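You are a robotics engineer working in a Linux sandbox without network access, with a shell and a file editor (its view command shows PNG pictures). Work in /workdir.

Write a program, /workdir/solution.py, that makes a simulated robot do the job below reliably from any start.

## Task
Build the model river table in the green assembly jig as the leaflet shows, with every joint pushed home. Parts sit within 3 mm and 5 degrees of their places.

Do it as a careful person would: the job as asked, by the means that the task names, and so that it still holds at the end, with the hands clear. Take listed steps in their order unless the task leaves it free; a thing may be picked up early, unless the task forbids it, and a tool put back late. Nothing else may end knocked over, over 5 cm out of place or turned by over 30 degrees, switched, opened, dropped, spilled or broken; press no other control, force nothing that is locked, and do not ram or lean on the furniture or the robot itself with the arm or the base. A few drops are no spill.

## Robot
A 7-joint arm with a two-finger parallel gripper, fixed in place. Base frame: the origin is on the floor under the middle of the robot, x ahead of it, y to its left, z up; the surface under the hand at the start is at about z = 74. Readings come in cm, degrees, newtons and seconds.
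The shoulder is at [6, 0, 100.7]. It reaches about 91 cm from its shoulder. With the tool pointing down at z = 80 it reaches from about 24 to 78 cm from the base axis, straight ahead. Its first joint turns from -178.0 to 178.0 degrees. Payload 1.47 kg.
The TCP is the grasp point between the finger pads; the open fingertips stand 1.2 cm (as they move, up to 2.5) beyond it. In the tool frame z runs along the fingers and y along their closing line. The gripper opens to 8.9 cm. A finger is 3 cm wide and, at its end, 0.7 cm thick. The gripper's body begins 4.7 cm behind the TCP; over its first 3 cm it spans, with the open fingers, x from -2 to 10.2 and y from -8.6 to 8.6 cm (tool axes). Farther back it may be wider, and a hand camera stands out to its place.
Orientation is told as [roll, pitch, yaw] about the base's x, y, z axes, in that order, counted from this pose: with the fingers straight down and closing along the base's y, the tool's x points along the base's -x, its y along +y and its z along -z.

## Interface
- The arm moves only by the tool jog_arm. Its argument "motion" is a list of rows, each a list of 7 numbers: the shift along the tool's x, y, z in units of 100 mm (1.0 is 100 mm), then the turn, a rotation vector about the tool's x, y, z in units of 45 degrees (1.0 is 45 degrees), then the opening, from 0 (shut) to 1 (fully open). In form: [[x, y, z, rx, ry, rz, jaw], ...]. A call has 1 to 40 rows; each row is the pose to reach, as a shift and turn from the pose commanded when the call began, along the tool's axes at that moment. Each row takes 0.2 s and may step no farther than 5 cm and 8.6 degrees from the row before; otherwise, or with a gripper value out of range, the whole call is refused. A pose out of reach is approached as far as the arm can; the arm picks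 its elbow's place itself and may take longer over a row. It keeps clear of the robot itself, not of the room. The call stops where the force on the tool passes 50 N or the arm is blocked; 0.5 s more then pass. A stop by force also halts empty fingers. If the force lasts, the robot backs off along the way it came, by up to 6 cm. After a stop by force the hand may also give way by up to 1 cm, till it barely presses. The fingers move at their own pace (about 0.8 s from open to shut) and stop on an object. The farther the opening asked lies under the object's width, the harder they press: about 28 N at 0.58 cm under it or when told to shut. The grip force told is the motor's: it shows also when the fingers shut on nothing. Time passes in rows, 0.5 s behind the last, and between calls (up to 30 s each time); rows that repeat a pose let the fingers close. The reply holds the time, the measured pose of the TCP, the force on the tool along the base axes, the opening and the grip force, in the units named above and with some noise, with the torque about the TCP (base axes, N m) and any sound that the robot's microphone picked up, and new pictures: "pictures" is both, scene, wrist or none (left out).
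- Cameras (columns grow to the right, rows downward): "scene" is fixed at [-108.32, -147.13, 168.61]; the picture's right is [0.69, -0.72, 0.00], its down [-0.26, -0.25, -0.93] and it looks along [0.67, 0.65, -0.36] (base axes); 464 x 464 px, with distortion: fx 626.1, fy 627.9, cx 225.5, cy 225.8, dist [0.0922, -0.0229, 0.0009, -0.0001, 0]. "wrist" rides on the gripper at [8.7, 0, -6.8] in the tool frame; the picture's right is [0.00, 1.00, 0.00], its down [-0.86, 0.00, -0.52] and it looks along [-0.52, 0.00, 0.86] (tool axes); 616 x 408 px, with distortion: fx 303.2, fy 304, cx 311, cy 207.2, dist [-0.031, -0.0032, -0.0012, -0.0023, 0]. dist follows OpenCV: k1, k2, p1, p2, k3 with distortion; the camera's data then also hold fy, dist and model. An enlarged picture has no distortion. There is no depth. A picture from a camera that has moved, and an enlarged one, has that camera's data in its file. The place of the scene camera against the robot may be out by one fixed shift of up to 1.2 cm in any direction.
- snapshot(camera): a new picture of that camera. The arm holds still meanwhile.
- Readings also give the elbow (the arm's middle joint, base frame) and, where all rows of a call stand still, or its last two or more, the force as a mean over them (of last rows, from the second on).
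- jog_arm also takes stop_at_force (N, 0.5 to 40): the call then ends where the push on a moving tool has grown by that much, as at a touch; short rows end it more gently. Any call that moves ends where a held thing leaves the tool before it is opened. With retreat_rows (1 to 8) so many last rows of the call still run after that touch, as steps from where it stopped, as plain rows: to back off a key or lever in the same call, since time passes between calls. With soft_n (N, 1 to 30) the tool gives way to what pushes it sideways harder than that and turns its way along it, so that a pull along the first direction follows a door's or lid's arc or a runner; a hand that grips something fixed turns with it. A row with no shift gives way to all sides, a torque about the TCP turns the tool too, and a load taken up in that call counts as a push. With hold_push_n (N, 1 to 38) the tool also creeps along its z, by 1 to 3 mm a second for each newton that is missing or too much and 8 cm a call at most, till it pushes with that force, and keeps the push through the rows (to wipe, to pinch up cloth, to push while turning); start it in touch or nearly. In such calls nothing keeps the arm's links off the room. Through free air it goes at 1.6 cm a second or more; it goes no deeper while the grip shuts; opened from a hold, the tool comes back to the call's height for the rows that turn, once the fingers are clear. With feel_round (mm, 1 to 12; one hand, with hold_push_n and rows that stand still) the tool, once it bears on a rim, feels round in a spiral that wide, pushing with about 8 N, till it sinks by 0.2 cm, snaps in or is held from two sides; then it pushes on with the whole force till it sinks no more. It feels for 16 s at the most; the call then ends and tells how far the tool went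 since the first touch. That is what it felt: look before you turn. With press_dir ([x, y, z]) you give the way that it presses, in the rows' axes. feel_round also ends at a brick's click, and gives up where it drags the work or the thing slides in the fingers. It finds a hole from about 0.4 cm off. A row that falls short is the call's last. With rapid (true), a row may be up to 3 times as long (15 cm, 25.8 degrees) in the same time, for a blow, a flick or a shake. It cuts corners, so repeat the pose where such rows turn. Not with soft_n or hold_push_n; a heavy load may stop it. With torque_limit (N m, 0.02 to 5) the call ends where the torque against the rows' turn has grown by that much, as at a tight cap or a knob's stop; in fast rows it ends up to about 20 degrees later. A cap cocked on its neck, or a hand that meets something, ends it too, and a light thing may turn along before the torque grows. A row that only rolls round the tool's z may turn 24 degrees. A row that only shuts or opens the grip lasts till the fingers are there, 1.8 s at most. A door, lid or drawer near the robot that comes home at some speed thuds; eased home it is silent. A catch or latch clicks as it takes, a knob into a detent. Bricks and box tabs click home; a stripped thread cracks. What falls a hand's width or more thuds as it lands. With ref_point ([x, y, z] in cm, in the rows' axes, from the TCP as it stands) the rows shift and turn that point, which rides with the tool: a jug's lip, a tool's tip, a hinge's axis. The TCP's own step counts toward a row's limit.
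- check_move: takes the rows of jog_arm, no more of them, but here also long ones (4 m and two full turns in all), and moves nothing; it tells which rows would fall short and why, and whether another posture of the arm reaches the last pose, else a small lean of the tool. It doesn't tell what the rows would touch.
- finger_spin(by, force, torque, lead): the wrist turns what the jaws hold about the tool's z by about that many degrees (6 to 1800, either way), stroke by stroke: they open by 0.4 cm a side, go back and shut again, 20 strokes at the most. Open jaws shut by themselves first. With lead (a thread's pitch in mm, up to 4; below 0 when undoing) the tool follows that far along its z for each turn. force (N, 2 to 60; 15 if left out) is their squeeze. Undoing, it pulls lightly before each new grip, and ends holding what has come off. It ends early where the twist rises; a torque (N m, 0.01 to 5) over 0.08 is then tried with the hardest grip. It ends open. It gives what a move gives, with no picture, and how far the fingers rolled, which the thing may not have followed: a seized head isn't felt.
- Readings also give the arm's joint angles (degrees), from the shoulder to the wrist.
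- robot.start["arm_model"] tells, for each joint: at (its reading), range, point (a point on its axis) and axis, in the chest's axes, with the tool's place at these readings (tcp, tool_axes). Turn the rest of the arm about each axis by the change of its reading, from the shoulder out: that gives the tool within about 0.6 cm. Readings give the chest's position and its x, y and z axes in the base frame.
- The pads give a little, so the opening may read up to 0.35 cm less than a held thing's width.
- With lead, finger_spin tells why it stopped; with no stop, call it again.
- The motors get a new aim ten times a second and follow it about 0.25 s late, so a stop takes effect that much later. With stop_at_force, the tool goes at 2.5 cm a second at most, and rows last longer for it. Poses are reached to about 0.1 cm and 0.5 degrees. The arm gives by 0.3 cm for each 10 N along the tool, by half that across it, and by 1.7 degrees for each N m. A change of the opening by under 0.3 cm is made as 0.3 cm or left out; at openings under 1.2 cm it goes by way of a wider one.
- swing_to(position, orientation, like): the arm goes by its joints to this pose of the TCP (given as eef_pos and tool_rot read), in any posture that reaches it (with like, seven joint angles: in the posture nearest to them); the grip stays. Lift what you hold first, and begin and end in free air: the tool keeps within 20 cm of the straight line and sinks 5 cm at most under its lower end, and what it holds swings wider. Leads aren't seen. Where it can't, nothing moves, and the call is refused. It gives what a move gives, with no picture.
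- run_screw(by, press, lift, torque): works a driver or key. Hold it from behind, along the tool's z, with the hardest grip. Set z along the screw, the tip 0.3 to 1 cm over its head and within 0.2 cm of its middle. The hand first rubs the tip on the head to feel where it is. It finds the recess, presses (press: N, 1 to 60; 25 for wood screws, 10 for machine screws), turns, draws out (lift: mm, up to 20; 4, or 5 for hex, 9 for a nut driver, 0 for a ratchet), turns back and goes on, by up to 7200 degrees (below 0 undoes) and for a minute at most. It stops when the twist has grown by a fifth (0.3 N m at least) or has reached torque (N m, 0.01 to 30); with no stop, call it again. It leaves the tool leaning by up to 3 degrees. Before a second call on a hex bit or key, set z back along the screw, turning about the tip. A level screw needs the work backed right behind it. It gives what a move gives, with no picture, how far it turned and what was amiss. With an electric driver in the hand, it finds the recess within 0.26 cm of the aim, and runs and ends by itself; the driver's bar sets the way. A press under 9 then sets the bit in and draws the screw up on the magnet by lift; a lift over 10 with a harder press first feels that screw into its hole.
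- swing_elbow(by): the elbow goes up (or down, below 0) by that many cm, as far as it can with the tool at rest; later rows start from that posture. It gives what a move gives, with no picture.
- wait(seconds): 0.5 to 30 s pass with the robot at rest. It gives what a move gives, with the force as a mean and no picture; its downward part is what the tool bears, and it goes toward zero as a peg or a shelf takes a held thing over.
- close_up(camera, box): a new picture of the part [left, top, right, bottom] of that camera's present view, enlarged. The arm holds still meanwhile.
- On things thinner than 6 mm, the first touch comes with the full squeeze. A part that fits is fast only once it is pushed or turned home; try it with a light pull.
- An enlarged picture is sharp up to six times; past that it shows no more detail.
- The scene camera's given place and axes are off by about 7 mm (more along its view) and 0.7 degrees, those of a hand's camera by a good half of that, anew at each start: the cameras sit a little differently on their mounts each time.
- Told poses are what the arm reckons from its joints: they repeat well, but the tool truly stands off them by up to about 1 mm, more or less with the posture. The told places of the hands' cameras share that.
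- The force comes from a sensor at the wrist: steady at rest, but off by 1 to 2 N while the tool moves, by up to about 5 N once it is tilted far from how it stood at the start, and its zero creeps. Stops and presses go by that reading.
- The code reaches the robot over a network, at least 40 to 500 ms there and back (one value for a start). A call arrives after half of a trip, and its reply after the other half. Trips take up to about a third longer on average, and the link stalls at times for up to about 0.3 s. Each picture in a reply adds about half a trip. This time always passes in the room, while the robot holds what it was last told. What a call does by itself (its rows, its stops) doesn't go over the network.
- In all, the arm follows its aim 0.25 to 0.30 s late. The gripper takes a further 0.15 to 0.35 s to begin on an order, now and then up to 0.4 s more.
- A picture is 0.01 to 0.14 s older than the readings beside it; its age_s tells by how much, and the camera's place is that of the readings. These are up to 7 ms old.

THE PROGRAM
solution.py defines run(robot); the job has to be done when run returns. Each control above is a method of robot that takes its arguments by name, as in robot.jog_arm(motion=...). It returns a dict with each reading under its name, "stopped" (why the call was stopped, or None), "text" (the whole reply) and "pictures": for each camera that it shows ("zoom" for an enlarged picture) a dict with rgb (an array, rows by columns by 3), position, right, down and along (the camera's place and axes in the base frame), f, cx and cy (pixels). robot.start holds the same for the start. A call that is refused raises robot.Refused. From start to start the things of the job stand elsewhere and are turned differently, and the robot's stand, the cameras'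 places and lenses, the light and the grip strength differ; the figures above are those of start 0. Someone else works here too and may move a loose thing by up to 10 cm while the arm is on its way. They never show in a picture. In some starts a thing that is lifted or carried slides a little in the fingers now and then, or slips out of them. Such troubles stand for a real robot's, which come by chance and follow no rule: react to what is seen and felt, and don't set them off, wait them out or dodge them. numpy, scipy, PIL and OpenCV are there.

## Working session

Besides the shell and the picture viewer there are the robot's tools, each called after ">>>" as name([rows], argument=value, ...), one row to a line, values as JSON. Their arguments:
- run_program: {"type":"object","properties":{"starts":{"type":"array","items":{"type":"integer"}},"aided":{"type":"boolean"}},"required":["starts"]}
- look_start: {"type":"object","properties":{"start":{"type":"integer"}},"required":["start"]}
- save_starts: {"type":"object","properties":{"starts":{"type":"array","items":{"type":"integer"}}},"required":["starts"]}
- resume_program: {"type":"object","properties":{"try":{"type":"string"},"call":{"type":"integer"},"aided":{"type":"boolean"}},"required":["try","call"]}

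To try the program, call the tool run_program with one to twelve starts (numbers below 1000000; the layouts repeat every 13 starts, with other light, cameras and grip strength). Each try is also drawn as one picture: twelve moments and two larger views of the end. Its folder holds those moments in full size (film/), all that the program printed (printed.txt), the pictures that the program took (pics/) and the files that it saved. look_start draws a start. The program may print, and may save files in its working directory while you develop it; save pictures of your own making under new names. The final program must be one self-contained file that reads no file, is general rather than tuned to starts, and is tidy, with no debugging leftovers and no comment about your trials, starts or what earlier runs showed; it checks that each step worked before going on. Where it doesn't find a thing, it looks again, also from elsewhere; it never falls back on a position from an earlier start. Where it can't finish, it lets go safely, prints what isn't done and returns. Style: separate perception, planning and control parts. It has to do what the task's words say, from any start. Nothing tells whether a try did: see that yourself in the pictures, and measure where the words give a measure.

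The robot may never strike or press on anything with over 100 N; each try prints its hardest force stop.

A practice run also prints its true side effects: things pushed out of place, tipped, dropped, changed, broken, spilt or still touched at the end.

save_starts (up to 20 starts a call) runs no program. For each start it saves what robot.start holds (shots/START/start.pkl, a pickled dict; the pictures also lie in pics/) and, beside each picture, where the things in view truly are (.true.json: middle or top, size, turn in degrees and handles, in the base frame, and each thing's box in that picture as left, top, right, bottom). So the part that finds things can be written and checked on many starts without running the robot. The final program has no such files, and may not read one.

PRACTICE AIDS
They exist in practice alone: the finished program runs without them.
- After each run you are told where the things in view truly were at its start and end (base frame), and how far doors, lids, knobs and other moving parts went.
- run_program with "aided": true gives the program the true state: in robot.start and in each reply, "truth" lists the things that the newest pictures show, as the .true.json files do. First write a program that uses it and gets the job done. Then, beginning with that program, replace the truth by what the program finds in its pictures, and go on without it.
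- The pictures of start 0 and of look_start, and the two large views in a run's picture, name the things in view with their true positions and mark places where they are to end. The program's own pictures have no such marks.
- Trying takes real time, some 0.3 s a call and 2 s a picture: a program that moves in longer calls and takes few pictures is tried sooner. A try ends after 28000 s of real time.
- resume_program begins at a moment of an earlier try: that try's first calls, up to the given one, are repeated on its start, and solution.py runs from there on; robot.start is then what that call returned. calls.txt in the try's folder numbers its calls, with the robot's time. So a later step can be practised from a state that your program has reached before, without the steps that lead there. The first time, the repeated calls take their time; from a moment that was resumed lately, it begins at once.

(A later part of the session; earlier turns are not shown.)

```bash
cd /workdir && wc -l src/*.py dev/*.py dev/*.sh && cat src/00_head.py src/10_models.py src/15_kinds.py
```

```text
   155 src/00_head.py
   239 src/10_models.py
    22 src/15_kinds.py
   198 src/20_vision.py
   154 src/25_detect.py
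   248 src/30_locate.py
    62 src/40_kinematics.py
   645 src/45_plan.py
    82 src/60_arm.py
    47 src/65_eye.py
   242 src/70_hand.py
   214 src/75_scout.py
   130 src/80_job.py
     8 src/90_run.py
    82 dev/base.py
    51 dev/cal.py
    30 dev/dropsim.py
     4 dev/ed.py
    21 dev/lay.py
    82 dev/lib.py
     0 dev/lib_add.py
    11 dev/mont.py
    36 dev/noisesim.py
    16 dev/ov.py
    48 dev/plansim.py
    32 dev/rect.py
    31 dev/refit.py
    14 dev/show.py
    14 dev/slips.py
    25 dev/surv.py
    11 dev/t.py
    23 dev/t1.py
    14 dev/t10.py
    26 dev/t11.py
    34 dev/t12.py
    17 dev/t13.py
     2 dev/t14.py
    20 dev/t15.py
    12 dev/t16.py
    28 dev/t17.py
     5 dev/t18.py
    23 dev/t19.py
    18 dev/t2.py
    13 dev/t20.py
    46 dev/t21.py
    17 dev/t22.py
    45 dev/t23.py
     7 dev/t24.py
    11 dev/t25.py
    10 dev/t26.py
    11 dev/t27.py
     2 dev/t28.py
    28 dev/t29.py
    15 dev/t3.py
     6 dev/t30.py
    10 dev/t31.py
    19 dev/t32.py
    10 dev/t33.py
     7 dev/t4.py
    11 dev/t40.py
     8 dev/t41.py
     7 dev/t42.py
     9 dev/t43.py
    12 dev/t5.py
    10 dev/t50.py
    18 dev/t51.py
    12 dev/t52.py
    11 dev/t53.py
     6 dev/t54.py
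     9 dev/t55.py
    16 dev/t56.py
    12 dev/t57.py
     9 dev/t6.py
    27 dev/t7.py
    21 dev/t8.py
    22 dev/t9.py
    45 dev/x_dev.py
    14 dev/x_dev2.py
    24 dev/x_drop.py
    13 dev/x_hand.py
    16 dev/x_leaf.py
    26 dev/x_state.py
    16 dev/x_survey.py
    33 dev/x_t1.py
     9 dev/x_w.py
     2 dev/build.sh
     5 dev/mk.sh
     6 dev/mkd.sh
     2 dev/summ.sh
  3864 total
"""Builds the model river table in the green jig, in the order of the leaflet.

Lengths are in cm, angles in degrees, forces in N; a pose is a 4 x 4 matrix.
Parts: geometry, models, perception, planning, control, and the job itself.
"""
import collections
import copy
import itertools
from dataclasses import dataclass
from typing import NamedTuple

import cv2
import numpy as np
from scipy import ndimage
from scipy.interpolate import CubicSpline
from scipy.optimize import least_squares
from scipy.spatial import ConvexHull
from scipy.spatial.transform import Rotation


class Trouble(Exception):
    """A step did not work out."""


# ======================================================================================
# Geometry
# ======================================================================================

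def make_pose(position=(0, 0, 0), rotation=None):
    pose = np.eye(4)
    pose[:3, 3] = position
    if rotation is not None:
        pose[:3, :3] = rotation
    return pose


def shift(x=0.0, y=0.0, z=0.0):
    return make_pose((x, y, z))


def turn(x=0.0, y=0.0, z=0.0):
    """The pose turned by this rotation vector."""
    return make_pose(rotation=cv2.Rodrigues(np.radians([x, y, z], dtype=float))[0])


def invert(pose):
    return np.linalg.inv(pose)


def carry(pose, points):
    return np.asarray(points, float) @ pose[:3, :3].T + pose[:3, 3]


def rotation_vector(pose):
    return Rotation.from_matrix(pose[:3, :3]).as_rotvec(degrees=True)


def twist_of(pose):
    """Shift and rotation vector of a pose, as six numbers."""
    return np.r_[pose[:3, 3], rotation_vector(pose)]


def pose_of(twist):
    return shift(*twist[:3]) @ turn(*twist[3:])


def difference(first, second):
    """Distance and angle between two poses."""
    twist = twist_of(invert(first) @ second)
    return np.linalg.norm(twist[:3]), np.linalg.norm(twist[3:])


def between(first, second, step, angle_step=7.5):
    """Evenly spaced poses after the first, up to the second."""
    twist = twist_of(invert(first) @ second)
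    count = int(max(1, np.ceil(np.linalg.norm(twist[:3]) / step - 1e-6), np.ceil(np.linalg.norm(twist[3:]) / angle_step)))
    return [first @ pose_of(twist * k / count) for k in range(1, count + 1)]


def heading(vector):
    return np.degrees(np.arctan2(vector[1], vector[0]))


def wrap(angle):
    return (angle + 180.0) % 360.0 - 180.0


def unit(vectors):
    return vectors / (np.linalg.norm(vectors, axis=-1, keepdims=True) + 1e-12)


def box_corners(low, high):
    return np.array(list(itertools.product(*zip(low, high))), float)


class Boxes:
    """A set of oriented boxes."""

    def __init__(self, centres, axes, halves):
        self.centres = np.reshape(centres, (-1, 3))
        self.axes = np.reshape(axes, (-1, 3, 3))
        self.halves = np.reshape(halves, (-1, 3))

    @classmethod
    def spanning(cls, spans):
        """Upright boxes, each given by two opposite corners."""
        spans = np.reshape(np.array(spans, float), (-1, 2, 3))
        return cls(spans.mean(1), np.tile(np.eye(3), (len(spans), 1, 1)), np.abs(spans[:, 1] - spans[:, 0]) / 2)

    @classmethod
    def joined(cls, sets):
        sets = list(sets) or [cls.spanning([])]
        return cls(*(np.concatenate([getattr(s, name) for s in sets]) for name in ("centres", "axes", "halves")))

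    def at(self, pose):
        return Boxes(carry(pose, self.centres), pose[:3, :3] @ self.axes, self.halves)

    def grown(self, margin):
        return Boxes(self.centres, self.axes, self.halves + margin)

    def corners(self):
        signs = box_corners((-1, -1, -1), (1, 1, 1))
        return (self.centres[:, None] + np.einsum("nij,nkj->nki", self.axes, signs * self.halves[:, None])).reshape(-1, 3)

    def gap_to(self, other, far=6.0):
        """The least gap between the two sets along a separating axis; below 0 they overlap."""
        apart = other.centres[None] - self.centres[:, None]
        radii = np.linalg.norm(self.halves, axis=1)[:, None] + np.linalg.norm(other.halves, axis=1)
        i, j = np.nonzero(np.linalg.norm(apart, axis=2) - radii < far)
        if not len(i):
            return far
        a, b = self.axes[i].transpose(0, 2, 1), other.axes[j].transpose(0, 2, 1)
        crossed = np.cross(a[:, :, None], b[:, None]).reshape(-1, 9, 3)
        axes = np.concatenate([a, b, unit(crossed)], axis=1)
        reach = (np.abs(axes @ self.axes[i]) @ self.halves[i][:, :, None]
                 + np.abs(axes @ other.axes[j]) @ other.halves[j][:, :, None])
        gaps = (np.abs(axes @ apart[i, j][:, :, None]) - reach)[..., 0]
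        gaps[:, 6:][np.linalg.norm(crossed, axis=2) < 1e-3] = -np.inf
        return min(far, gaps.max(1).min())

    def first_hit(self, eye, rays):
        """After how many of its lengths each ray from the eye meets a box."""
        hit = np.full(len(rays), np.inf)
        for centre, axes, half in zip(self.centres, self.axes, self.halves):
            start, ray = (eye - centre) @ axes, rays @ axes + 1e-9
            first, second = (-half - start) / ray, (half - start) / ray
            enter, leave = np.minimum(first, second).max(1), np.maximum(first, second).min(1)
            hit = np.where((enter < leave) & (enter > 0), np.minimum(hit, enter), hit)
        return hit

    def hide(self, eye, points):
        """Which of the points lie behind or in a box, seen from the eye."""
        return self.first_hit(eye, points - eye) < 1


# ======================================================================================
# Models: the parts, the jig and the hand. A part's x runs along it, z up from its foot.
# ======================================================================================

class Shape:
    """A solid made of convex pieces, with sample points on its sharp edges."""

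    def __init__(self, pieces, spans, circles=(), spacing=0.2):
        hulls = [ConvexHull(piece) for piece in pieces]
        self.pieces = [hull.points[hull.vertices] for hull in hulls]
        self.planes = [np.unique(hull.equations.round(7), axis=0) for hull in hulls]
        self.boxes = spans if isinstance(spans, Boxes) else Boxes.spanning(spans)
        self.vertices = np.concatenate(self.pieces)
        self.centre = (self.vertices.min(0) + self.vertices.max(0)) / 2
        self.size = np.ptp(self.vertices, axis=0)
        self.spacing = spacing
        self.bases = self._stable_faces()
        points, tangents = self._sharp(*self._sample_edges(hulls))
        for centre, radius in circles:
            angles = np.linspace(0, 2 * np.pi, 24, endpoint=False)
            spokes = np.c_[np.cos(angles), np.sin(angles), 0 * angles]
            points = np.r_[points, centre + radius * spokes]
            tangents = np.r_[tangents, np.cross([0, 0, 1], spokes)]
        self.points, self.tangents = points, tangents

    def _stable_faces(self):
        """The outward normals of the faces on which the solid can rest."""
        planes = np.unique(ConvexHull(self.vertices).equations.round(6), axis=0)
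        normals, offsets, middle = planes[:, :3], planes[:, 3], self.filling(1000, np.random.default_rng(0)).mean(0)
        under = middle - normals * (normals @ middle + offsets)[:, None]
        return normals[(under @ normals.T + offsets < 1e-3).all(1)]

    def _sample_edges(self, hulls):
        points, tangents = [], []
        for hull in hulls:
            for face, neighbours in enumerate(hull.neighbors):
                for corner, other in enumerate(neighbours):
                    if other < face or hull.equations[face, :3] @ hull.equations[other, :3] > 0.95:
                        continue
                    start, end = hull.points[np.delete(hull.simplices[face], corner)]
                    count = int(round(np.linalg.norm(end - start) / self.spacing))
                    for k in range(count):
                        points.append(start + (end - start) * (k + 0.5) / count)
                        tangents.append(unit(end - start))
        return np.array(points), np.array(tangents)

    def _sharp(self, points, tangents):
        """Leaves out the seams between pieces, where the solid fills half or all of a small ring."""
        first = unit(np.cross(tangents, [0.31, 0.53, 0.79]))
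        second = np.cross(tangents, first)
        angles = np.linspace(0, 2 * np.pi, 72, endpoint=False)[:, None]
        ring = points[:, None] + 0.01 * (np.cos(angles) * first[:, None] + np.sin(angles) * second[:, None])
        inside = np.zeros(ring.shape[:2], bool)
        for piece, planes in zip(self.pieces, self.planes):
            near = ((points > piece.min(0) - 0.02) & (points < piece.max(0) + 0.02)).all(1)
            inside[near] |= (ring[near] @ planes[:, :3].T + planes[:, 3] < 1e-6).all(2)
        filled = inside.mean(1)
        keep = (np.abs(filled - 0.5) > 0.05) & (filled < 0.95)
        _, distinct = np.unique(points[keep].round(3), axis=0, return_index=True)
        return points[keep][distinct], tangents[keep][distinct]

    def filling(self, count, random):
        """Points spread through the solid."""
        points = self.centre + self.size * random.uniform(-0.5, 0.5, (8 * count, 3))
        return points[np.any([(points @ planes[:, :3].T + planes[:, 3] < 0).all(1) for planes in self.planes], axis=0)][:count]

    def hide(self, eye, points):
        """Which of the points the solid hides from the eye; both in the shape's own frame."""
        hidden = np.zeros(len(points), bool)
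        rays = eye - points
        least = 0.012 / np.linalg.norm(rays, axis=1)
        for planes in self.planes:
            rate = rays @ planes[:, :3].T + 1e-12
            when = -(points @ planes[:, :3].T + planes[:, 3] + 1e-3) / rate
            enter = np.where(rate < 0, when, 0.0).max(1)
            leave = np.where(rate > 0, when, 1.0).min(1)
            hidden |= leave - np.maximum(enter, 0.0) > least
        return hidden


def strip(left, right, low, high, left_top=None, right_top=None, chamfer=0.0):
    """Convex pieces between two lines in plan; the top lines, if given, make a chamfer."""
    levels = [(left, low), (right, low), (left, high - chamfer), (right, high - chamfer),
              (left if left_top is None else left_top, high), (right if right_top is None else right_top, high)]
    return [np.array([[*line[k], z] for line, z in levels for k in (i, i + 1)]) for i in range(len(left) - 1)]


def rectangle(x0, x1, half, inset=0.0):
    x0, x1, half = x0 + inset, x1 - inset, half - inset
    return [(x0, -half), (x1, -half), (x1, half), (x0, half), (x0, -half)]


def block(x0, x1, half, low, high, chamfer=0.0):
    levels = ((0.0, low), (0.0, high - chamfer), (chamfer, high))
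    return [np.array([[x, y, z] for inset, z in levels for x, y in rectangle(x0, x1, half, inset)])]


def frame(outer, hole, low, high, chamfer=0.0, open_end=False):
    """A block with a rectangular hole; an open end, towards -x, is left without a chamfer."""
    top = rectangle(outer[0] - chamfer * open_end, *outer[1:], chamfer)
    return strip(rectangle(*outer), rectangle(*hole), low, high, top, rectangle(*hole, -chamfer), chamfer)


def plate(profile, half):
    return [np.array([[x, y, z] for x, z in profile for y in (-half, half)])]


def peg(x, radius, low, high):
    angles = np.linspace(0, 2 * np.pi, 24, endpoint=False)
    return [np.array([[x + radius * np.cos(a), radius * np.sin(a), z] for a in angles for z in (low, high)])]


def mirrored(pieces, axis=0):
    flip = np.where(np.arange(3) == axis, -1, 1)
    return list(pieces) + [np.array(piece) * flip for piece in pieces]


TRESTLE = 9.5                   # from the jig's middle to each foot, leg and bearer
MORTISE = (1.37, 2.83, 0.63)
DOWEL = 5.2
JIG_PLATE = 0.9
JIG_SCREWS = np.array([[x, y, 0.05] for x in (-4.5, 4.5) for y in (-6.6, 6.6)])
RIVER_BANK = CubicSpline(np.arange(-15, 15.1, 1.5),
                         [2.74, 2.70, 2.40, 1.93, 1.47, 1.12, 0.99, 1.11, 1.43, 1.82, 2.17,
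                          2.40, 2.49, 2.46, 2.39, 2.30, 2.19, 2.07, 1.91, 1.68, 1.40])
BANK_STEPS = np.linspace(-15, 15, 41)
BANK_SPANS = np.linspace(-15, 15, 21)


def foot_shape():
    half = (plate([(3.6, 1.2), (6, 1.2), (6, 1.6), (3.6, 2.54)], 1.3)
            + frame((0.83, 3.6, 1.3), MORTISE, 1.2, 2.6, 0.06))
    return Shape(block(-6, 6, 1.3, 0, 1.2) + mirrored(half),
                 [[(-6, -1.3, 0), (6, 1.3, 1.6)], [(-4.8, -1.3, 1.6), (4.8, 1.3, 2.6)]])


def rail_shape():
    pieces = block(-12, 12, 0.8, 0.7, 2.05, 0.04) + block(-8.15, 8.15, 0.8, 0, 0.7)
    return Shape(pieces + mirrored(block(10.85, 12, 0.8, 0, 0.7)), [[(-12, -0.8, 0), (12, 0.8, 2.05)]])


def leg_shape():
    half = (block(1.4, 2.8, 0.6, 0, 1.35) + plate([(0.83, 4.3), (2.8, 4.3), (2.8, 9.8), (0.91, 9.8), (0.83, 9.72)], 0.6)
             + block(1.4, 2.8, 0.6, 9.8, 11.38, 0.05)
            + plate([(2.8, 5.4), (4.7, 9.1), (4.7, 9.8), (2.8, 9.8)], 0.6))
    spans = [[(0.83, -0.6, 4.3), (2.8, 0.6, 9.85)], [(2.8, -0.6, 6.2), (4.7, 0.6, 9.85)],
             [(1.4, -0.6, 9.85), (2.8, 0.6, 11.35)], [(1.4, -0.6, 0), (2.8, 0.6, 1.35)]]
    return Shape(block(-2.8, 2.8, 0.6, 1.35, 4.3) + mirrored(half),
                 [[(-2.8, -0.6, 1.35), (2.8, 0.6, 4.3)]] + mirrored(spans))


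def stretcher_shape():
    end = frame((8.87, 13.5, 0.8), (10.05, 11.53, 0.39), 0, 2.2)
    return Shape(block(-8.87, 8.87, 1.2, 0, 2.2) + mirrored(end),
                 [[(-8.87, -1.2, 0), (8.87, 1.2, 2.2)], [(-13.5, -0.8, 0), (13.5, 0.8, 2.2)]])


def wedge_shape():
    return Shape(plate([(-0.5, 0), (0.5, 0), (0.85, 5.2), (-0.85, 5.2)], 0.35),
                 [[(-0.85, -0.35, 0), (0.85, 0.35, 5.2)]], spacing=0.1)


def bearer_shape():
    half = frame((0, 6.8, 1.3), MORTISE, 0, 1.6, 0.06, open_end=True) + peg(DOWEL, 0.39, 1.6, 3.1)
    rims = [((x, 0, z), radius) for x in (-DOWEL, DOWEL) for z, radius in ((3.1, 0.4), (3.2, 0.3))]
    pegs = mirrored([[(DOWEL - 0.4, -0.4, 1.6), (DOWEL + 0.4, 0.4, 3.2)]])
    return Shape(mirrored(half), [[(-6.8, -1.3, 0), (6.8, 1.3, 1.6)]] + pegs, rims)


def bank_spans(lower, upper):
    return [[(a, min(lower(a), lower(b)), 0), (b, max(upper(a), upper(b)), 1.6)]
            for a, b in zip(BANK_SPANS, BANK_SPANS[1:])]


def walnut_shape():
    """Its origin lies midway between its two holes."""
    def live_edge(x):
        return RIVER_BANK(x) + 0.05 - DOWEL
    straight, live = np.c_[BANK_STEPS, np.full(len(BANK_STEPS), 2.2)], np.c_[BANK_STEPS, live_edge(BANK_STEPS)]
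    pieces = strip(straight, live, 0, 1.6, None, live + [0, 0.12], 0.12)
    holes = [((x, 0, 1.6), 0.44) for x in (-TRESTLE, TRESTLE)]
    return Shape(pieces, bank_spans(live_edge, lambda x: 2.2), holes, spacing=0.25)


def river_shape():
    pieces = strip(np.c_[BANK_STEPS, RIVER_BANK(BANK_STEPS)], np.c_[BANK_STEPS, -RIVER_BANK(-BANK_STEPS)], 0, 1.6)
    return Shape(pieces, bank_spans(lambda x: -RIVER_BANK(-x), RIVER_BANK), spacing=0.25)


def jig_shape():
    """Its origin lies in the middle of the plate's top."""
    def wall(half, start, end):
        return [(TRESTLE - half, start), (TRESTLE - half, end), (TRESTLE + half, end), (TRESTLE + half, start)]
    pocket = strip(wall(2.55, 3, 7.25), wall(1.35, 3, 6.05), 0, 0.6, wall(2.43, 3.12, 7.13), wall(1.47, 3.12, 6.17), 0.12)
    walls = mirrored(mirrored([[(TRESTLE - 2.55, 3, 0), (TRESTLE + 2.55, 7.25, 0.6)]]), 1)
    return Shape(block(-14, 14, 8, -JIG_PLATE, 0) + mirrored(mirrored(pocket), 1),
                 [[(-14, -8, -JIG_PLATE), (14, 8, 0)]] + walls, spacing=0.3)


def holder_shape():
    return Shape(block(-10, 10, 4, 0, 2), [[(-10, -4, 0), (10, 4, 2)]], spacing=0.3)


def leaflet_shape():
    """Its origin lies in the middle of its lower edge; it leans back towards +y."""
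    board = np.array([[x, y + back, z] for x in (-21, 21) for y, z in ((0, 0), (13.4, 26.5)) for back in (0, 0.3)])
    slab = Boxes.spanning([[(-21, 0, 0), (21, 6, 29.7)]]).at(turn(x=-26.8))
    return Shape([board], Boxes.joined([slab, Boxes.spanning([[(-21, 11, 0), (21, 19.3, 21)]])]), spacing=0.6)


FULL_GAP = 8.89
FINGERS_DOWN = make_pose(rotation=np.diag([-1.0, 1.0, -1.0]))
CAMERA_MOUNT = make_pose((8.649, 0, -6.762), Rotation.from_euler("xyz", [-31.137, 0, 90], degrees=True).as_matrix())


def fingertip(gap):
    """How far the fingertips stand beyond the TCP at this opening."""
    return np.sqrt(5.5 ** 2 - (gap / 2 - 0.895) ** 2) - 3.004


def finger_boxes(gap):
    pad, tip = gap / 2, fingertip(gap)
    return Boxes.spanning(mirrored([[(-1.55, pad, tip - 3.9), (1.55, pad + 0.7, tip)],
                                    [(-0.85, pad, tip - 3.9), (0.85, pad + 1.35, tip - 0.75)],
                                    [(-1.5, pad, -6), (1.5, pad + 2.0, tip - 3.9)],
                                    [(-0.9, pad, -6), (0.9, pad + 3.0, tip - 4.6)],
                                    [(-0.9, pad, -9), (0.9, min(pad + 5.3, 8.9), tip - 5.3)]], 1))


PALM = Boxes.spanning([[(-2.3, -5.2, -8), (3.3, 5.2, -4.7)], [(-4, -5.2, -16), (4, 5.2, -8)],
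                       [(-5.9, -1.8, -12.4), (-3, 1.8, -8.1)], [(-4.2, -4.2, -30), (4.2, 4.2, -16)],
                       [(-1.1, -5.8, -18.4), (1.1, 5.8, -16.2)]])
CAMERA_BODY = Boxes.spanning([[(7.6, -1.8, -10.3), (11.2, 1.8, -6.3)], [(3.5, -1.2, -13.2), (8.8, 1.2, -8.8)]])


def hand_boxes(gap):
    return Boxes.joined([finger_boxes(gap), PALM.grown(0.2), CAMERA_BODY.grown(0.3)])


@dataclass(frozen=True, eq=False)
class Kind:
    name: str
    shape: Shape
    material: str
    symmetric: bool = True      # the same after half a turn about its z


FOOT = Kind("foot", foot_shape(), "cherry")
RAIL = Kind("foot rail", rail_shape(), "cherry")
LEG = Kind("leg", leg_shape(), "maple")
STRETCHER = Kind("stretcher", stretcher_shape(), "maple")
WEDGE = Kind("wedge", wedge_shape(), "padauk")
BEARER = Kind("bearer", bearer_shape(), "cherry")
WALNUT = Kind("walnut half", walnut_shape(), "walnut", symmetric=False)
RIVER = Kind("river", river_shape(), "resin")
JIG = Kind("jig", jig_shape(), "green")
HOLDER = Kind("slotted block", holder_shape(), "oak")
LEAFLET = Kind("leaflet", leaflet_shape(), "paper", symmetric=False)
BENCH = 74.0
```

```bash
cd /workdir && cat src/20_vision.py src/25_detect.py
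```

```text
# ======================================================================================
# Perception
# ======================================================================================

def told_pose(picture):
    u, _, vt = np.linalg.svd(np.c_[picture["right"], picture["down"], picture["along"]])
    return make_pose(picture["position"], u @ vt)


class Shot:
    """One picture of the hand camera. `told` is its reported pose, `mount` that on the tool, `mount_error` the correction."""

    def __init__(self, picture, mount_error, gap, mount=CAMERA_MOUNT, enlarged=False):
        self.told = told_pose(picture)
        self.pose = self.told @ mount_error
        self.tool = self.told @ invert(mount)
        self.rgb = np.asarray(picture["rgb"])
        self.focal = np.array([picture["f"], picture.get("fy", picture["f"])], float)
        self.middle = np.array([picture["cx"], picture["cy"]], float)
        self.distortion = list(picture.get("dist", ()))
        self.enlarged = enlarged
        self.fingers = finger_boxes(gap).grown(0.08).at(self.tool)
        self._blurred = {}

    @property
    def eye(self):
        return self.pose[:3, 3]

    def project(self, points):
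        """Pixel coordinates and depths of points."""
        local = (points - self.eye) @ self.pose[:3, :3]
        depth = np.maximum(local[..., 2], 1e-3)
        x, y = np.clip(local[..., 0] / depth, -1.6, 1.6), np.clip(local[..., 1] / depth, -1.6, 1.6)
        if self.distortion:
            k1, k2, p1, p2, k3 = self.distortion
            r2 = x * x + y * y
            gain = 1 + r2 * (k1 + r2 * (k2 + r2 * k3))
            x, y = (x * gain + 2 * p1 * x * y + p2 * (r2 + 2 * x * x),
                    y * gain + p1 * (r2 + 2 * y * y) + 2 * p2 * x * y)
        return np.stack([x, y], axis=-1) * self.focal + self.middle, depth

    def covers(self, pixels, border=3):
        height, width = self.rgb.shape[:2]
        return ((pixels > border) & (pixels < [width - 1 - border, height - 1 - border])).all(-1)

    def sees(self, points):
        seen = self.covers(self.project(points)[0])
        seen[seen] = ~self.fingers.hide(self.eye, points[seen])
        return seen

    def depths(self, boxes):
        """For each pixel, the depth at which the boxes are met."""
        height, width = self.rgb.shape[:2]
        pixels = np.stack(np.meshgrid(np.arange(0.5, width, 2), np.arange(0.5, height, 2)), axis=-1)
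        flat = cv2.undistortPoints(((pixels - self.middle) / self.focal).reshape(-1, 1, 2), np.eye(3), np.array(self.distortion or [0.0] * 5))
        hits = boxes.first_hit(self.eye, np.c_[flat[:, 0], np.ones(len(flat))] @ self.pose[:3, :3].T)
        return cv2.resize(np.minimum(hits, 1e3).reshape(pixels.shape[:2]).astype(np.float32), (width, height), interpolation=cv2.INTER_NEAREST)

    def log_image(self, blur):
        blur = round(blur * 2) / 2
        if blur not in self._blurred:
            self._blurred[blur] = cv2.GaussianBlur(np.log(self.rgb.astype(np.float32) + 25), (0, 0), blur)
        return self._blurred[blur]

    def colours(self):
        """Log of red over green, of blue over green, and of green."""
        logs = np.log(cv2.GaussianBlur(self.rgb.astype(np.float32), (0, 0), 0.8) + 4)
        return np.dstack([logs[..., 0] - logs[..., 1], logs[..., 2] - logs[..., 1], logs[..., 1]])


def sample(image, pixels):
    """Bilinear values of an image at an array of pixel coordinates."""
    grid = pixels.reshape(len(pixels), -1, 2).astype(np.float32)
    values = cv2.remap(image, grid, None, cv2.INTER_LINEAR, borderMode=cv2.BORDER_REPLICATE)
    return values.reshape(pixels.shape[:-1] + image.shape[2:])


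class EdgeMatches(NamedTuple):
    """For each model edge point, the nearest steps in the picture across that edge."""
    points: np.ndarray
    offsets: np.ndarray         # cm, at the point's distance
    strengths: np.ndarray       # 0 to 1
    slopes: np.ndarray          # change of the offset with the six numbers of the pose
    pixel: np.ndarray           # cm per pixel


def match_edges(shape, pose, about, shot, visible, reach):
    points, tangents = shape.points[visible], shape.tangents[visible]
    pixels, depth = shot.project(carry(pose, points))
    ahead = shot.project(carry(pose, points + 0.01 * tangents))[0] - pixels
    pixel = depth / shot.focal[0]
    along = unit(ahead)
    across = along[:, ::-1] * [1, -1]
    step = np.maximum(0.7, reach / pixel / 16)
    image = shot.log_image(max(1.0, 0.8 * np.median(step)))
    grid = (pixels[:, None, None] + step[:, None, None, None]
            * (np.arange(-18, 19)[:, None, None] * across[:, None, None] + 1.5 * np.arange(-2, 3)[:, None] * along[:, None, None]))
    values = sample(image, grid)
    profile = values.mean(2)
    rise = np.linalg.norm(profile[:, 2:] - profile[:, :-2], axis=2)
    drift = np.linalg.norm(values[:, 1:-1, 4] - values[:, 1:-1, 0], axis=2) / 3
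    before, here, after = rise[:, :-2], rise[:, 1:-1], rise[:, 2:]
    contrast = np.maximum(here - 1.5 * drift[:, 1:-1] - 0.012, 0)
    strength = contrast / (contrast + 0.05) * (here >= before) * (here > after) * shot.covers(grid[:, 2:-2, 2], 1)
    place = np.arange(-16, 17) + np.clip(0.5 * (after - before) / (2 * here - before - after + 1e-9), -0.5, 0.5)
    best = np.argsort(-strength, axis=1)[:, :5]
    slopes = np.empty((len(points), 6))
    for k, nudge in enumerate(np.eye(6) * 0.01):
        moved = shot.project(carry(pose @ about @ pose_of(nudge) @ invert(about), points))[0]
        slopes[:, k] = ((moved - pixels) * across).sum(1) * pixel / 0.01
    usable = np.linalg.norm(ahead, axis=1) * pixel > 0.003
    offsets = np.take_along_axis(place, best, 1) * (step * pixel)[:, None]
    return EdgeMatches(points[usable], offsets[usable], np.take_along_axis(strength, best, 1)[usable],
                       slopes[usable], pixel[usable])


@dataclass
class Fit:
    pose: np.ndarray
    support: float = 0.0        # the share of the visible edges that the pictures show
    weakest: float = 0.0        # the same for the edges that fix the pose's worst backed direction
    seen: float = 0.0           # cm of visible edge
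    spread: np.ndarray = None   # standard deviations of the six numbers of the pose

    @property
    def sound(self):
        return self.support > 0.45 and self.weakest > 0.16


def in_sight(eye, points, occluders):
    """Which of the points none of the (shape, pose) pairs hides from the eye."""
    visible = np.ones(len(points), bool)
    for shape, pose in occluders:
        back = invert(pose)
        visible[visible] = ~shape.hide(carry(back, eye), carry(back, points[visible]))
    return visible


def visible_edges(shape, pose, shot, occluders):
    points = carry(pose, shape.points)
    visible = shot.sees(points)
    visible[visible] = in_sight(shot.eye, points[visible], [(shape, pose)] + list(occluders))
    return visible


def align(matches, trust, prior, strayed, starts, widths):
    """The change of pose that lays most edge points on a step in the picture, and its certainty."""
    changes = np.array(starts)
    for width in widths:
        errors = matches.offsets - (changes @ matches.slopes.T)[..., None]
        likely = matches.strengths * np.exp(-0.5 * errors ** 2 / (width ** 2 + (0.6 * matches.pixel[:, None]) ** 2))
        total = likely.sum(2) + 0.15
        normals = (matches.slopes.T * (trust * (1 - 0.15 / total))[:, None]) @ matches.slopes + prior
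        pulls = (trust * (likely * errors).sum(2) / total) @ matches.slopes - (strayed + changes) @ prior
        changes = changes + np.linalg.solve(normals, pulls[..., None])[..., 0]
    merits = (np.log(total) @ (trust * (width ** 2 + (0.6 * matches.pixel) ** 2))
              - 0.5 * np.einsum("ki,ij,kj->k", strayed + changes, prior, strayed + changes))
    return changes[merits.argmax()], normals[merits.argmax()]


def fit_pose(shape, guess, shots, leeway, reach, occluders=(), about=None, start=None):
    """Lays the shape's edges on those of the pictures.

    `leeway` gives how far each of the six numbers of the pose may be off, in the frame `about`
    (by default at the shape's centre); `reach` how far an edge may lie from where the search starts.
    """
    about = shift(*shape.centre) if about is None else about
    pose, prior = guess if start is None else start, np.diag(1 / np.square(leeway))
    reaches = [reach]
    while reaches[-1] > 0.2:
        reaches.append(max(0.2, reaches[-1] / 2.5))
    for level in reaches + [0.08]:
        found = []
        for shot in shots:
            visible = visible_edges(shape, pose, shot, occluders)
            if visible.sum() >= 8:
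                found.append(match_edges(shape, pose, about, shot, visible, level))
        if not sum(len(matches.pixel) for matches in found):
            return Fit(guess, spread=np.array(leeway, float))
        matches = EdgeMatches(*(np.concatenate(column) for column in zip(*found)))
        strayed = twist_of(invert(guess @ about) @ pose @ about)
        trust = shape.spacing / (0.035 ** 2 + (0.6 * matches.pixel) ** 2)
        change, normal = align(matches, trust, prior, strayed, [np.zeros(6)], np.geomspace(0.6 * level, 0.15 * level, 12))
        if level == reaches[-1]:
            variances, directions = np.linalg.eigh(np.linalg.inv(matches.slopes.T @ matches.slopes / len(trust) / 0.04 ** 2 + prior))
            starts = change + RESTARTS @ (directions * np.sqrt(variances)).T
            change, normal = align(matches, trust, prior, strayed, starts, np.geomspace(0.03, 0.012, 8))
        pose = pose @ about @ pose_of(change) @ invert(about)
    close = np.abs(matches.offsets - (matches.slopes @ change)[:, None]) < np.maximum(0.03, 0.9 * matches.pixel[:, None])
    shown = np.minimum((matches.strengths * close).max(1) / 0.4, 1)
    expected, confirmed = ((matches.slopes.T * (trust * weight)) @ matches.slopes + prior for weight in (1.0, shown))
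    weakest = np.linalg.eigvals(np.linalg.solve(expected, confirmed)).real.min()
    return Fit(pose, shown.mean(), weakest, len(trust) * shape.spacing, np.sqrt(np.diag(np.linalg.inv(normal))))


RESTARTS = np.r_[np.zeros((1, 6)), 1.3 * np.eye(6), -1.3 * np.eye(6), 0.7 * np.random.default_rng(0).normal(size=(12, 6))]


# Each material's tint against the grey bench (log red/green, log blue/green), and its scatter.
TINTS = {"bench": (0.0, 0.0, 0.05), "green": (-0.12, -0.115, 0.055), "cherry": (0.39, -0.28, 0.09),
         "maple": (0.09, -0.17, 0.075), "oak": (0.15, -0.23, 0.06), "padauk": (0.66, -0.24, 0.14),
         "walnut": (0.26, -0.16, 0.105), "resin": (-0.42, 0.42, 0.33), "paper": (0.0, 0.0, 0.12)}


def bench_tint(shot):
    """The commonest nearly grey colour of a picture taken over the bench."""
    colours = shot.colours().reshape(-1, 3)
    tints = colours[(np.abs(colours[:, :2]) < 0.2).all(1) & (np.abs(colours[:, 2] - np.log(135)) < 0.3), :2]
    tint = np.median(tints, axis=0)
    for radius in (0.1, 0.05, 0.03):
        tint = np.median(tints[np.linalg.norm(tints - tint, axis=1) < radius], axis=0)
    return tint


def likeness(shot, material, tint):
    """For each pixel, from 0 to 1, how much it looks like the material."""
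    colours = shot.colours()
    *wanted, scatter = TINTS[material]
    score = np.exp(-(np.square(colours[..., :2] - tint - wanted).sum(2) / scatter ** 2) ** 2 / 8)
    if material == "paper":
        score = cv2.morphologyEx(score * np.clip((colours[..., 2] - np.log(120)) / 0.6, 0, 1), cv2.MORPH_CLOSE, np.ones((5, 5)))
    return score.astype(np.float32)


def kinship(shot, material, tint):
    """For each pixel, from 0 to 1, whether it could be the material in any light: wood is warm, resin blue."""
    colours = shot.colours()
    warmth = (colours[..., 0] - colours[..., 1] - tint[0] + tint[1]) * np.sign(np.subtract(*TINTS[material][:2]))
    return np.clip((warmth - 0.08) / 0.1, 0, 1).astype(np.float32)


class PlanView:
    """Pictures laid onto level planes over a square of the bench."""
    CELL = 0.3

    def __init__(self, shots, tint, middle, half):
        self.shots, self.tint = shots, tint
        self.origin = np.asarray(middle[:2]) - half
        steps = np.arange(0, 2 * half, self.CELL)
        self.grid = np.stack(np.meshgrid(steps, steps), axis=-1) + self.origin

    def cells(self, points):
        return (points[..., :2] - self.origin) / self.CELL

    def layer(self, material, height):
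        """The likeness to the material at this height, steep and near views counting most."""
        points = np.dstack([self.grid, np.full(self.grid.shape[:2], height)])
        total, weights = np.zeros(points.shape[:2]), np.full(points.shape[:2], 1e-9)
        for shot in self.shots:
            coarse = points[::4, ::4]
            seen = shot.sees(coarse.reshape(-1, 3)).reshape(coarse.shape[:2])
            seen = np.kron(ndimage.binary_erosion(seen, border_value=1), np.ones((4, 4)))[:len(points), :len(points)]
            weight = seen * ((shot.eye[2] - height) / np.linalg.norm(points - shot.eye, axis=2)) ** 12
            total += weight * sample(likeness(shot, material, self.tint), shot.project(points)[0])
            weights += weight
        return (total / weights).astype(np.float32)

    @classmethod
    def outline(cls, pieces, half):
        """The pieces seen from above, in a square picture about their origin."""
        mask = np.zeros((2 * half + 1, 2 * half + 1), np.uint8)
        for piece in pieces:
            corners = np.round((piece[:, :2] / cls.CELL + half) * 16).astype(np.int32)
            cv2.fillConvexPoly(mask, cv2.convexHull(corners), 1, shift=4)
        return mask

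    def matches(self, kind, known, count):
        """The best places for a thing that stands upright on the bench, apart from the known things."""
        shape = kind.shape
        rest = shift(z=BENCH - shape.vertices[:, 2].min())
        layer = self.layer(kind.material, BENCH + min(shape.size[2], 1.6))
        for corners in Boxes.joined(thing.boxes for thing in known if thing.kind not in (LEAFLET, LEG, WEDGE)).corners().reshape(-1, 8, 3):
            cv2.fillConvexPoly(layer, cv2.convexHull(self.cells(corners).round().astype(np.int32)), 0)
        radius = np.linalg.norm(shape.vertices[:, :2], axis=1).max()
        half = int(radius / self.CELL) + 5
        best, best_angle = np.zeros_like(layer), np.zeros_like(layer)
        for angle in np.arange(0, 180 if kind.symmetric else 360, min(10, 50 / radius)):
            inside = self.outline([carry(turn(z=angle), piece) for piece in shape.pieces], half)
            ring = cv2.dilate(inside, np.ones((7, 7))) - cv2.dilate(inside, np.ones((3, 3)))
            score = cv2.filter2D(layer, -1, inside / inside.sum() - ring / ring.sum(), borderType=cv2.BORDER_CONSTANT)
            best_angle[score > best] = angle
            best = np.maximum(best, score)
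        found = []
        while len(found) < count and best.max() > 0.18:
            row, column = np.unravel_index(best.argmax(), best.shape)
            found.append((best.max(), shift(*self.grid[row, column]) @ turn(z=best_angle[row, column]) @ rest))
            cv2.circle(best, (int(column), int(row)), int(max(2.0, 0.25 * radius) / self.CELL), 0, -1)
        return found


class SpaceView:
    """Cells of the space over a square of the bench, each with how surely something unknown of one material fills it."""

    def __init__(self, shots, tint, material, known, possible, middle, half, cell):
        self.cell, self.origin = cell, np.r_[middle[:2] - half, BENCH - cell / 2]
        across, up = np.arange(0, 2 * half, cell), np.arange(0, 28, cell)
        self.grid = np.stack(np.meshgrid(across, across, up, indexing="ij"), axis=-1) + self.origin
        twins = [thing for thing in known if np.allclose(TINTS[thing.kind.material][:2], TINTS[material][:2], atol=min(0.3, 2.2 * TINTS[material][2]))]
        solid = [thing.boxes for thing in known if thing.kind is not LEAFLET]
        views, empty, strange = np.zeros((3,) + self.grid.shape[:3], np.float32)
        for shot in shots:
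            unexplained = shot.depths(Boxes.joined(thing.boxes for thing in twins).grown(0.25)) > 500
            maps = np.dstack([shot.depths(Boxes.joined([shot.fingers] + solid)),
                              cv2.dilate(kinship(shot, material, tint), np.ones((2, 2))),
                              cv2.dilate(likeness(shot, material, tint), np.ones((3, 3))) * unexplained])
            for k, slab in enumerate(self.grid):
                pixels, depth = shot.project(slab)
                farthest, akin, like = sample(maps, pixels).transpose(2, 0, 1)
                seen = shot.covers(pixels) & (depth < farthest + 0.3)
                views[k] += seen
                empty[k] += seen * (1 - akin)
                strange[k] += seen * like
        self.filled = np.exp(-1.2 * empty) * (0.3 + 0.7 * np.minimum(1, strange / np.maximum(2.5, 0.6 * views)))
        span = int(4.5 / cell)
        above = ndimage.uniform_filter((self.filled > 0.45).astype(np.float32), 2 * span + 1, mode="nearest", origin=(0, 0, -span))
        self.filled *= np.clip((0.5 - above) / 0.15, 0, 1)      # no part fills so much; that is a wall or the floor
        self.filled *= np.array([possible(slab) & (slab[..., 2] > BENCH) for slab in self.grid])

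    def clear(self, point, radius):
        self.filled *= np.linalg.norm(self.grid - point, axis=-1) > radius

    def places(self, shape, count=120):
        """Poses in which the shape covers the filled cells well, with their scores; the best first."""
        random = np.random.default_rng(0)
        filling = shape.filling(150, random) - shape.centre
        seeds, filled = self.grid[self.filled > 0.7], ndimage.gaussian_filter(self.filled, 0.6)

        def scores(centres, rotations):
            cells = (centres[:, None] + filling @ rotations.transpose(0, 2, 1) - self.origin) / self.cell
            return ndimage.map_coordinates(filled, cells.transpose(2, 0, 1), order=1).mean(1)
        if len(seeds) < 3:
            return []
        centres = random.choice(seeds, 80 * count)
        rotations = Rotation.from_quat(random.normal(size=(len(centres), 4))).as_matrix()
        best = scores(centres, rotations)
        kept = np.argsort(-best)[:count]
        centres, rotations, best = centres[kept], rotations[kept], best[kept]
        for scale in np.geomspace(2.0, 0.15, 400):
            steps = scale * random.normal(size=(count, 6)) * (random.random((count, 6)) < 0.4)
            moved = centres + np.einsum("nij,nj->ni", rotations, steps[:, :3])
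            turned = rotations @ Rotation.from_rotvec(steps[:, 3:] / shape.size.max() * 2).as_matrix()
            tried = scores(moved, turned)
            better = tried > best
            centres[better], rotations[better], best[better] = moved[better], turned[better], tried[better]
        return [(best[k], make_pose(centres[k], rotations[k]) @ shift(*-shape.centre)) for k in np.argsort(-best)]


def nearest_shots(shots, point, count):
    seeing = [shot for shot in shots if shot.sees(point[None])[0]]
    return sorted(seeing, key=lambda shot: np.linalg.norm(shot.eye - point))[:count]
```

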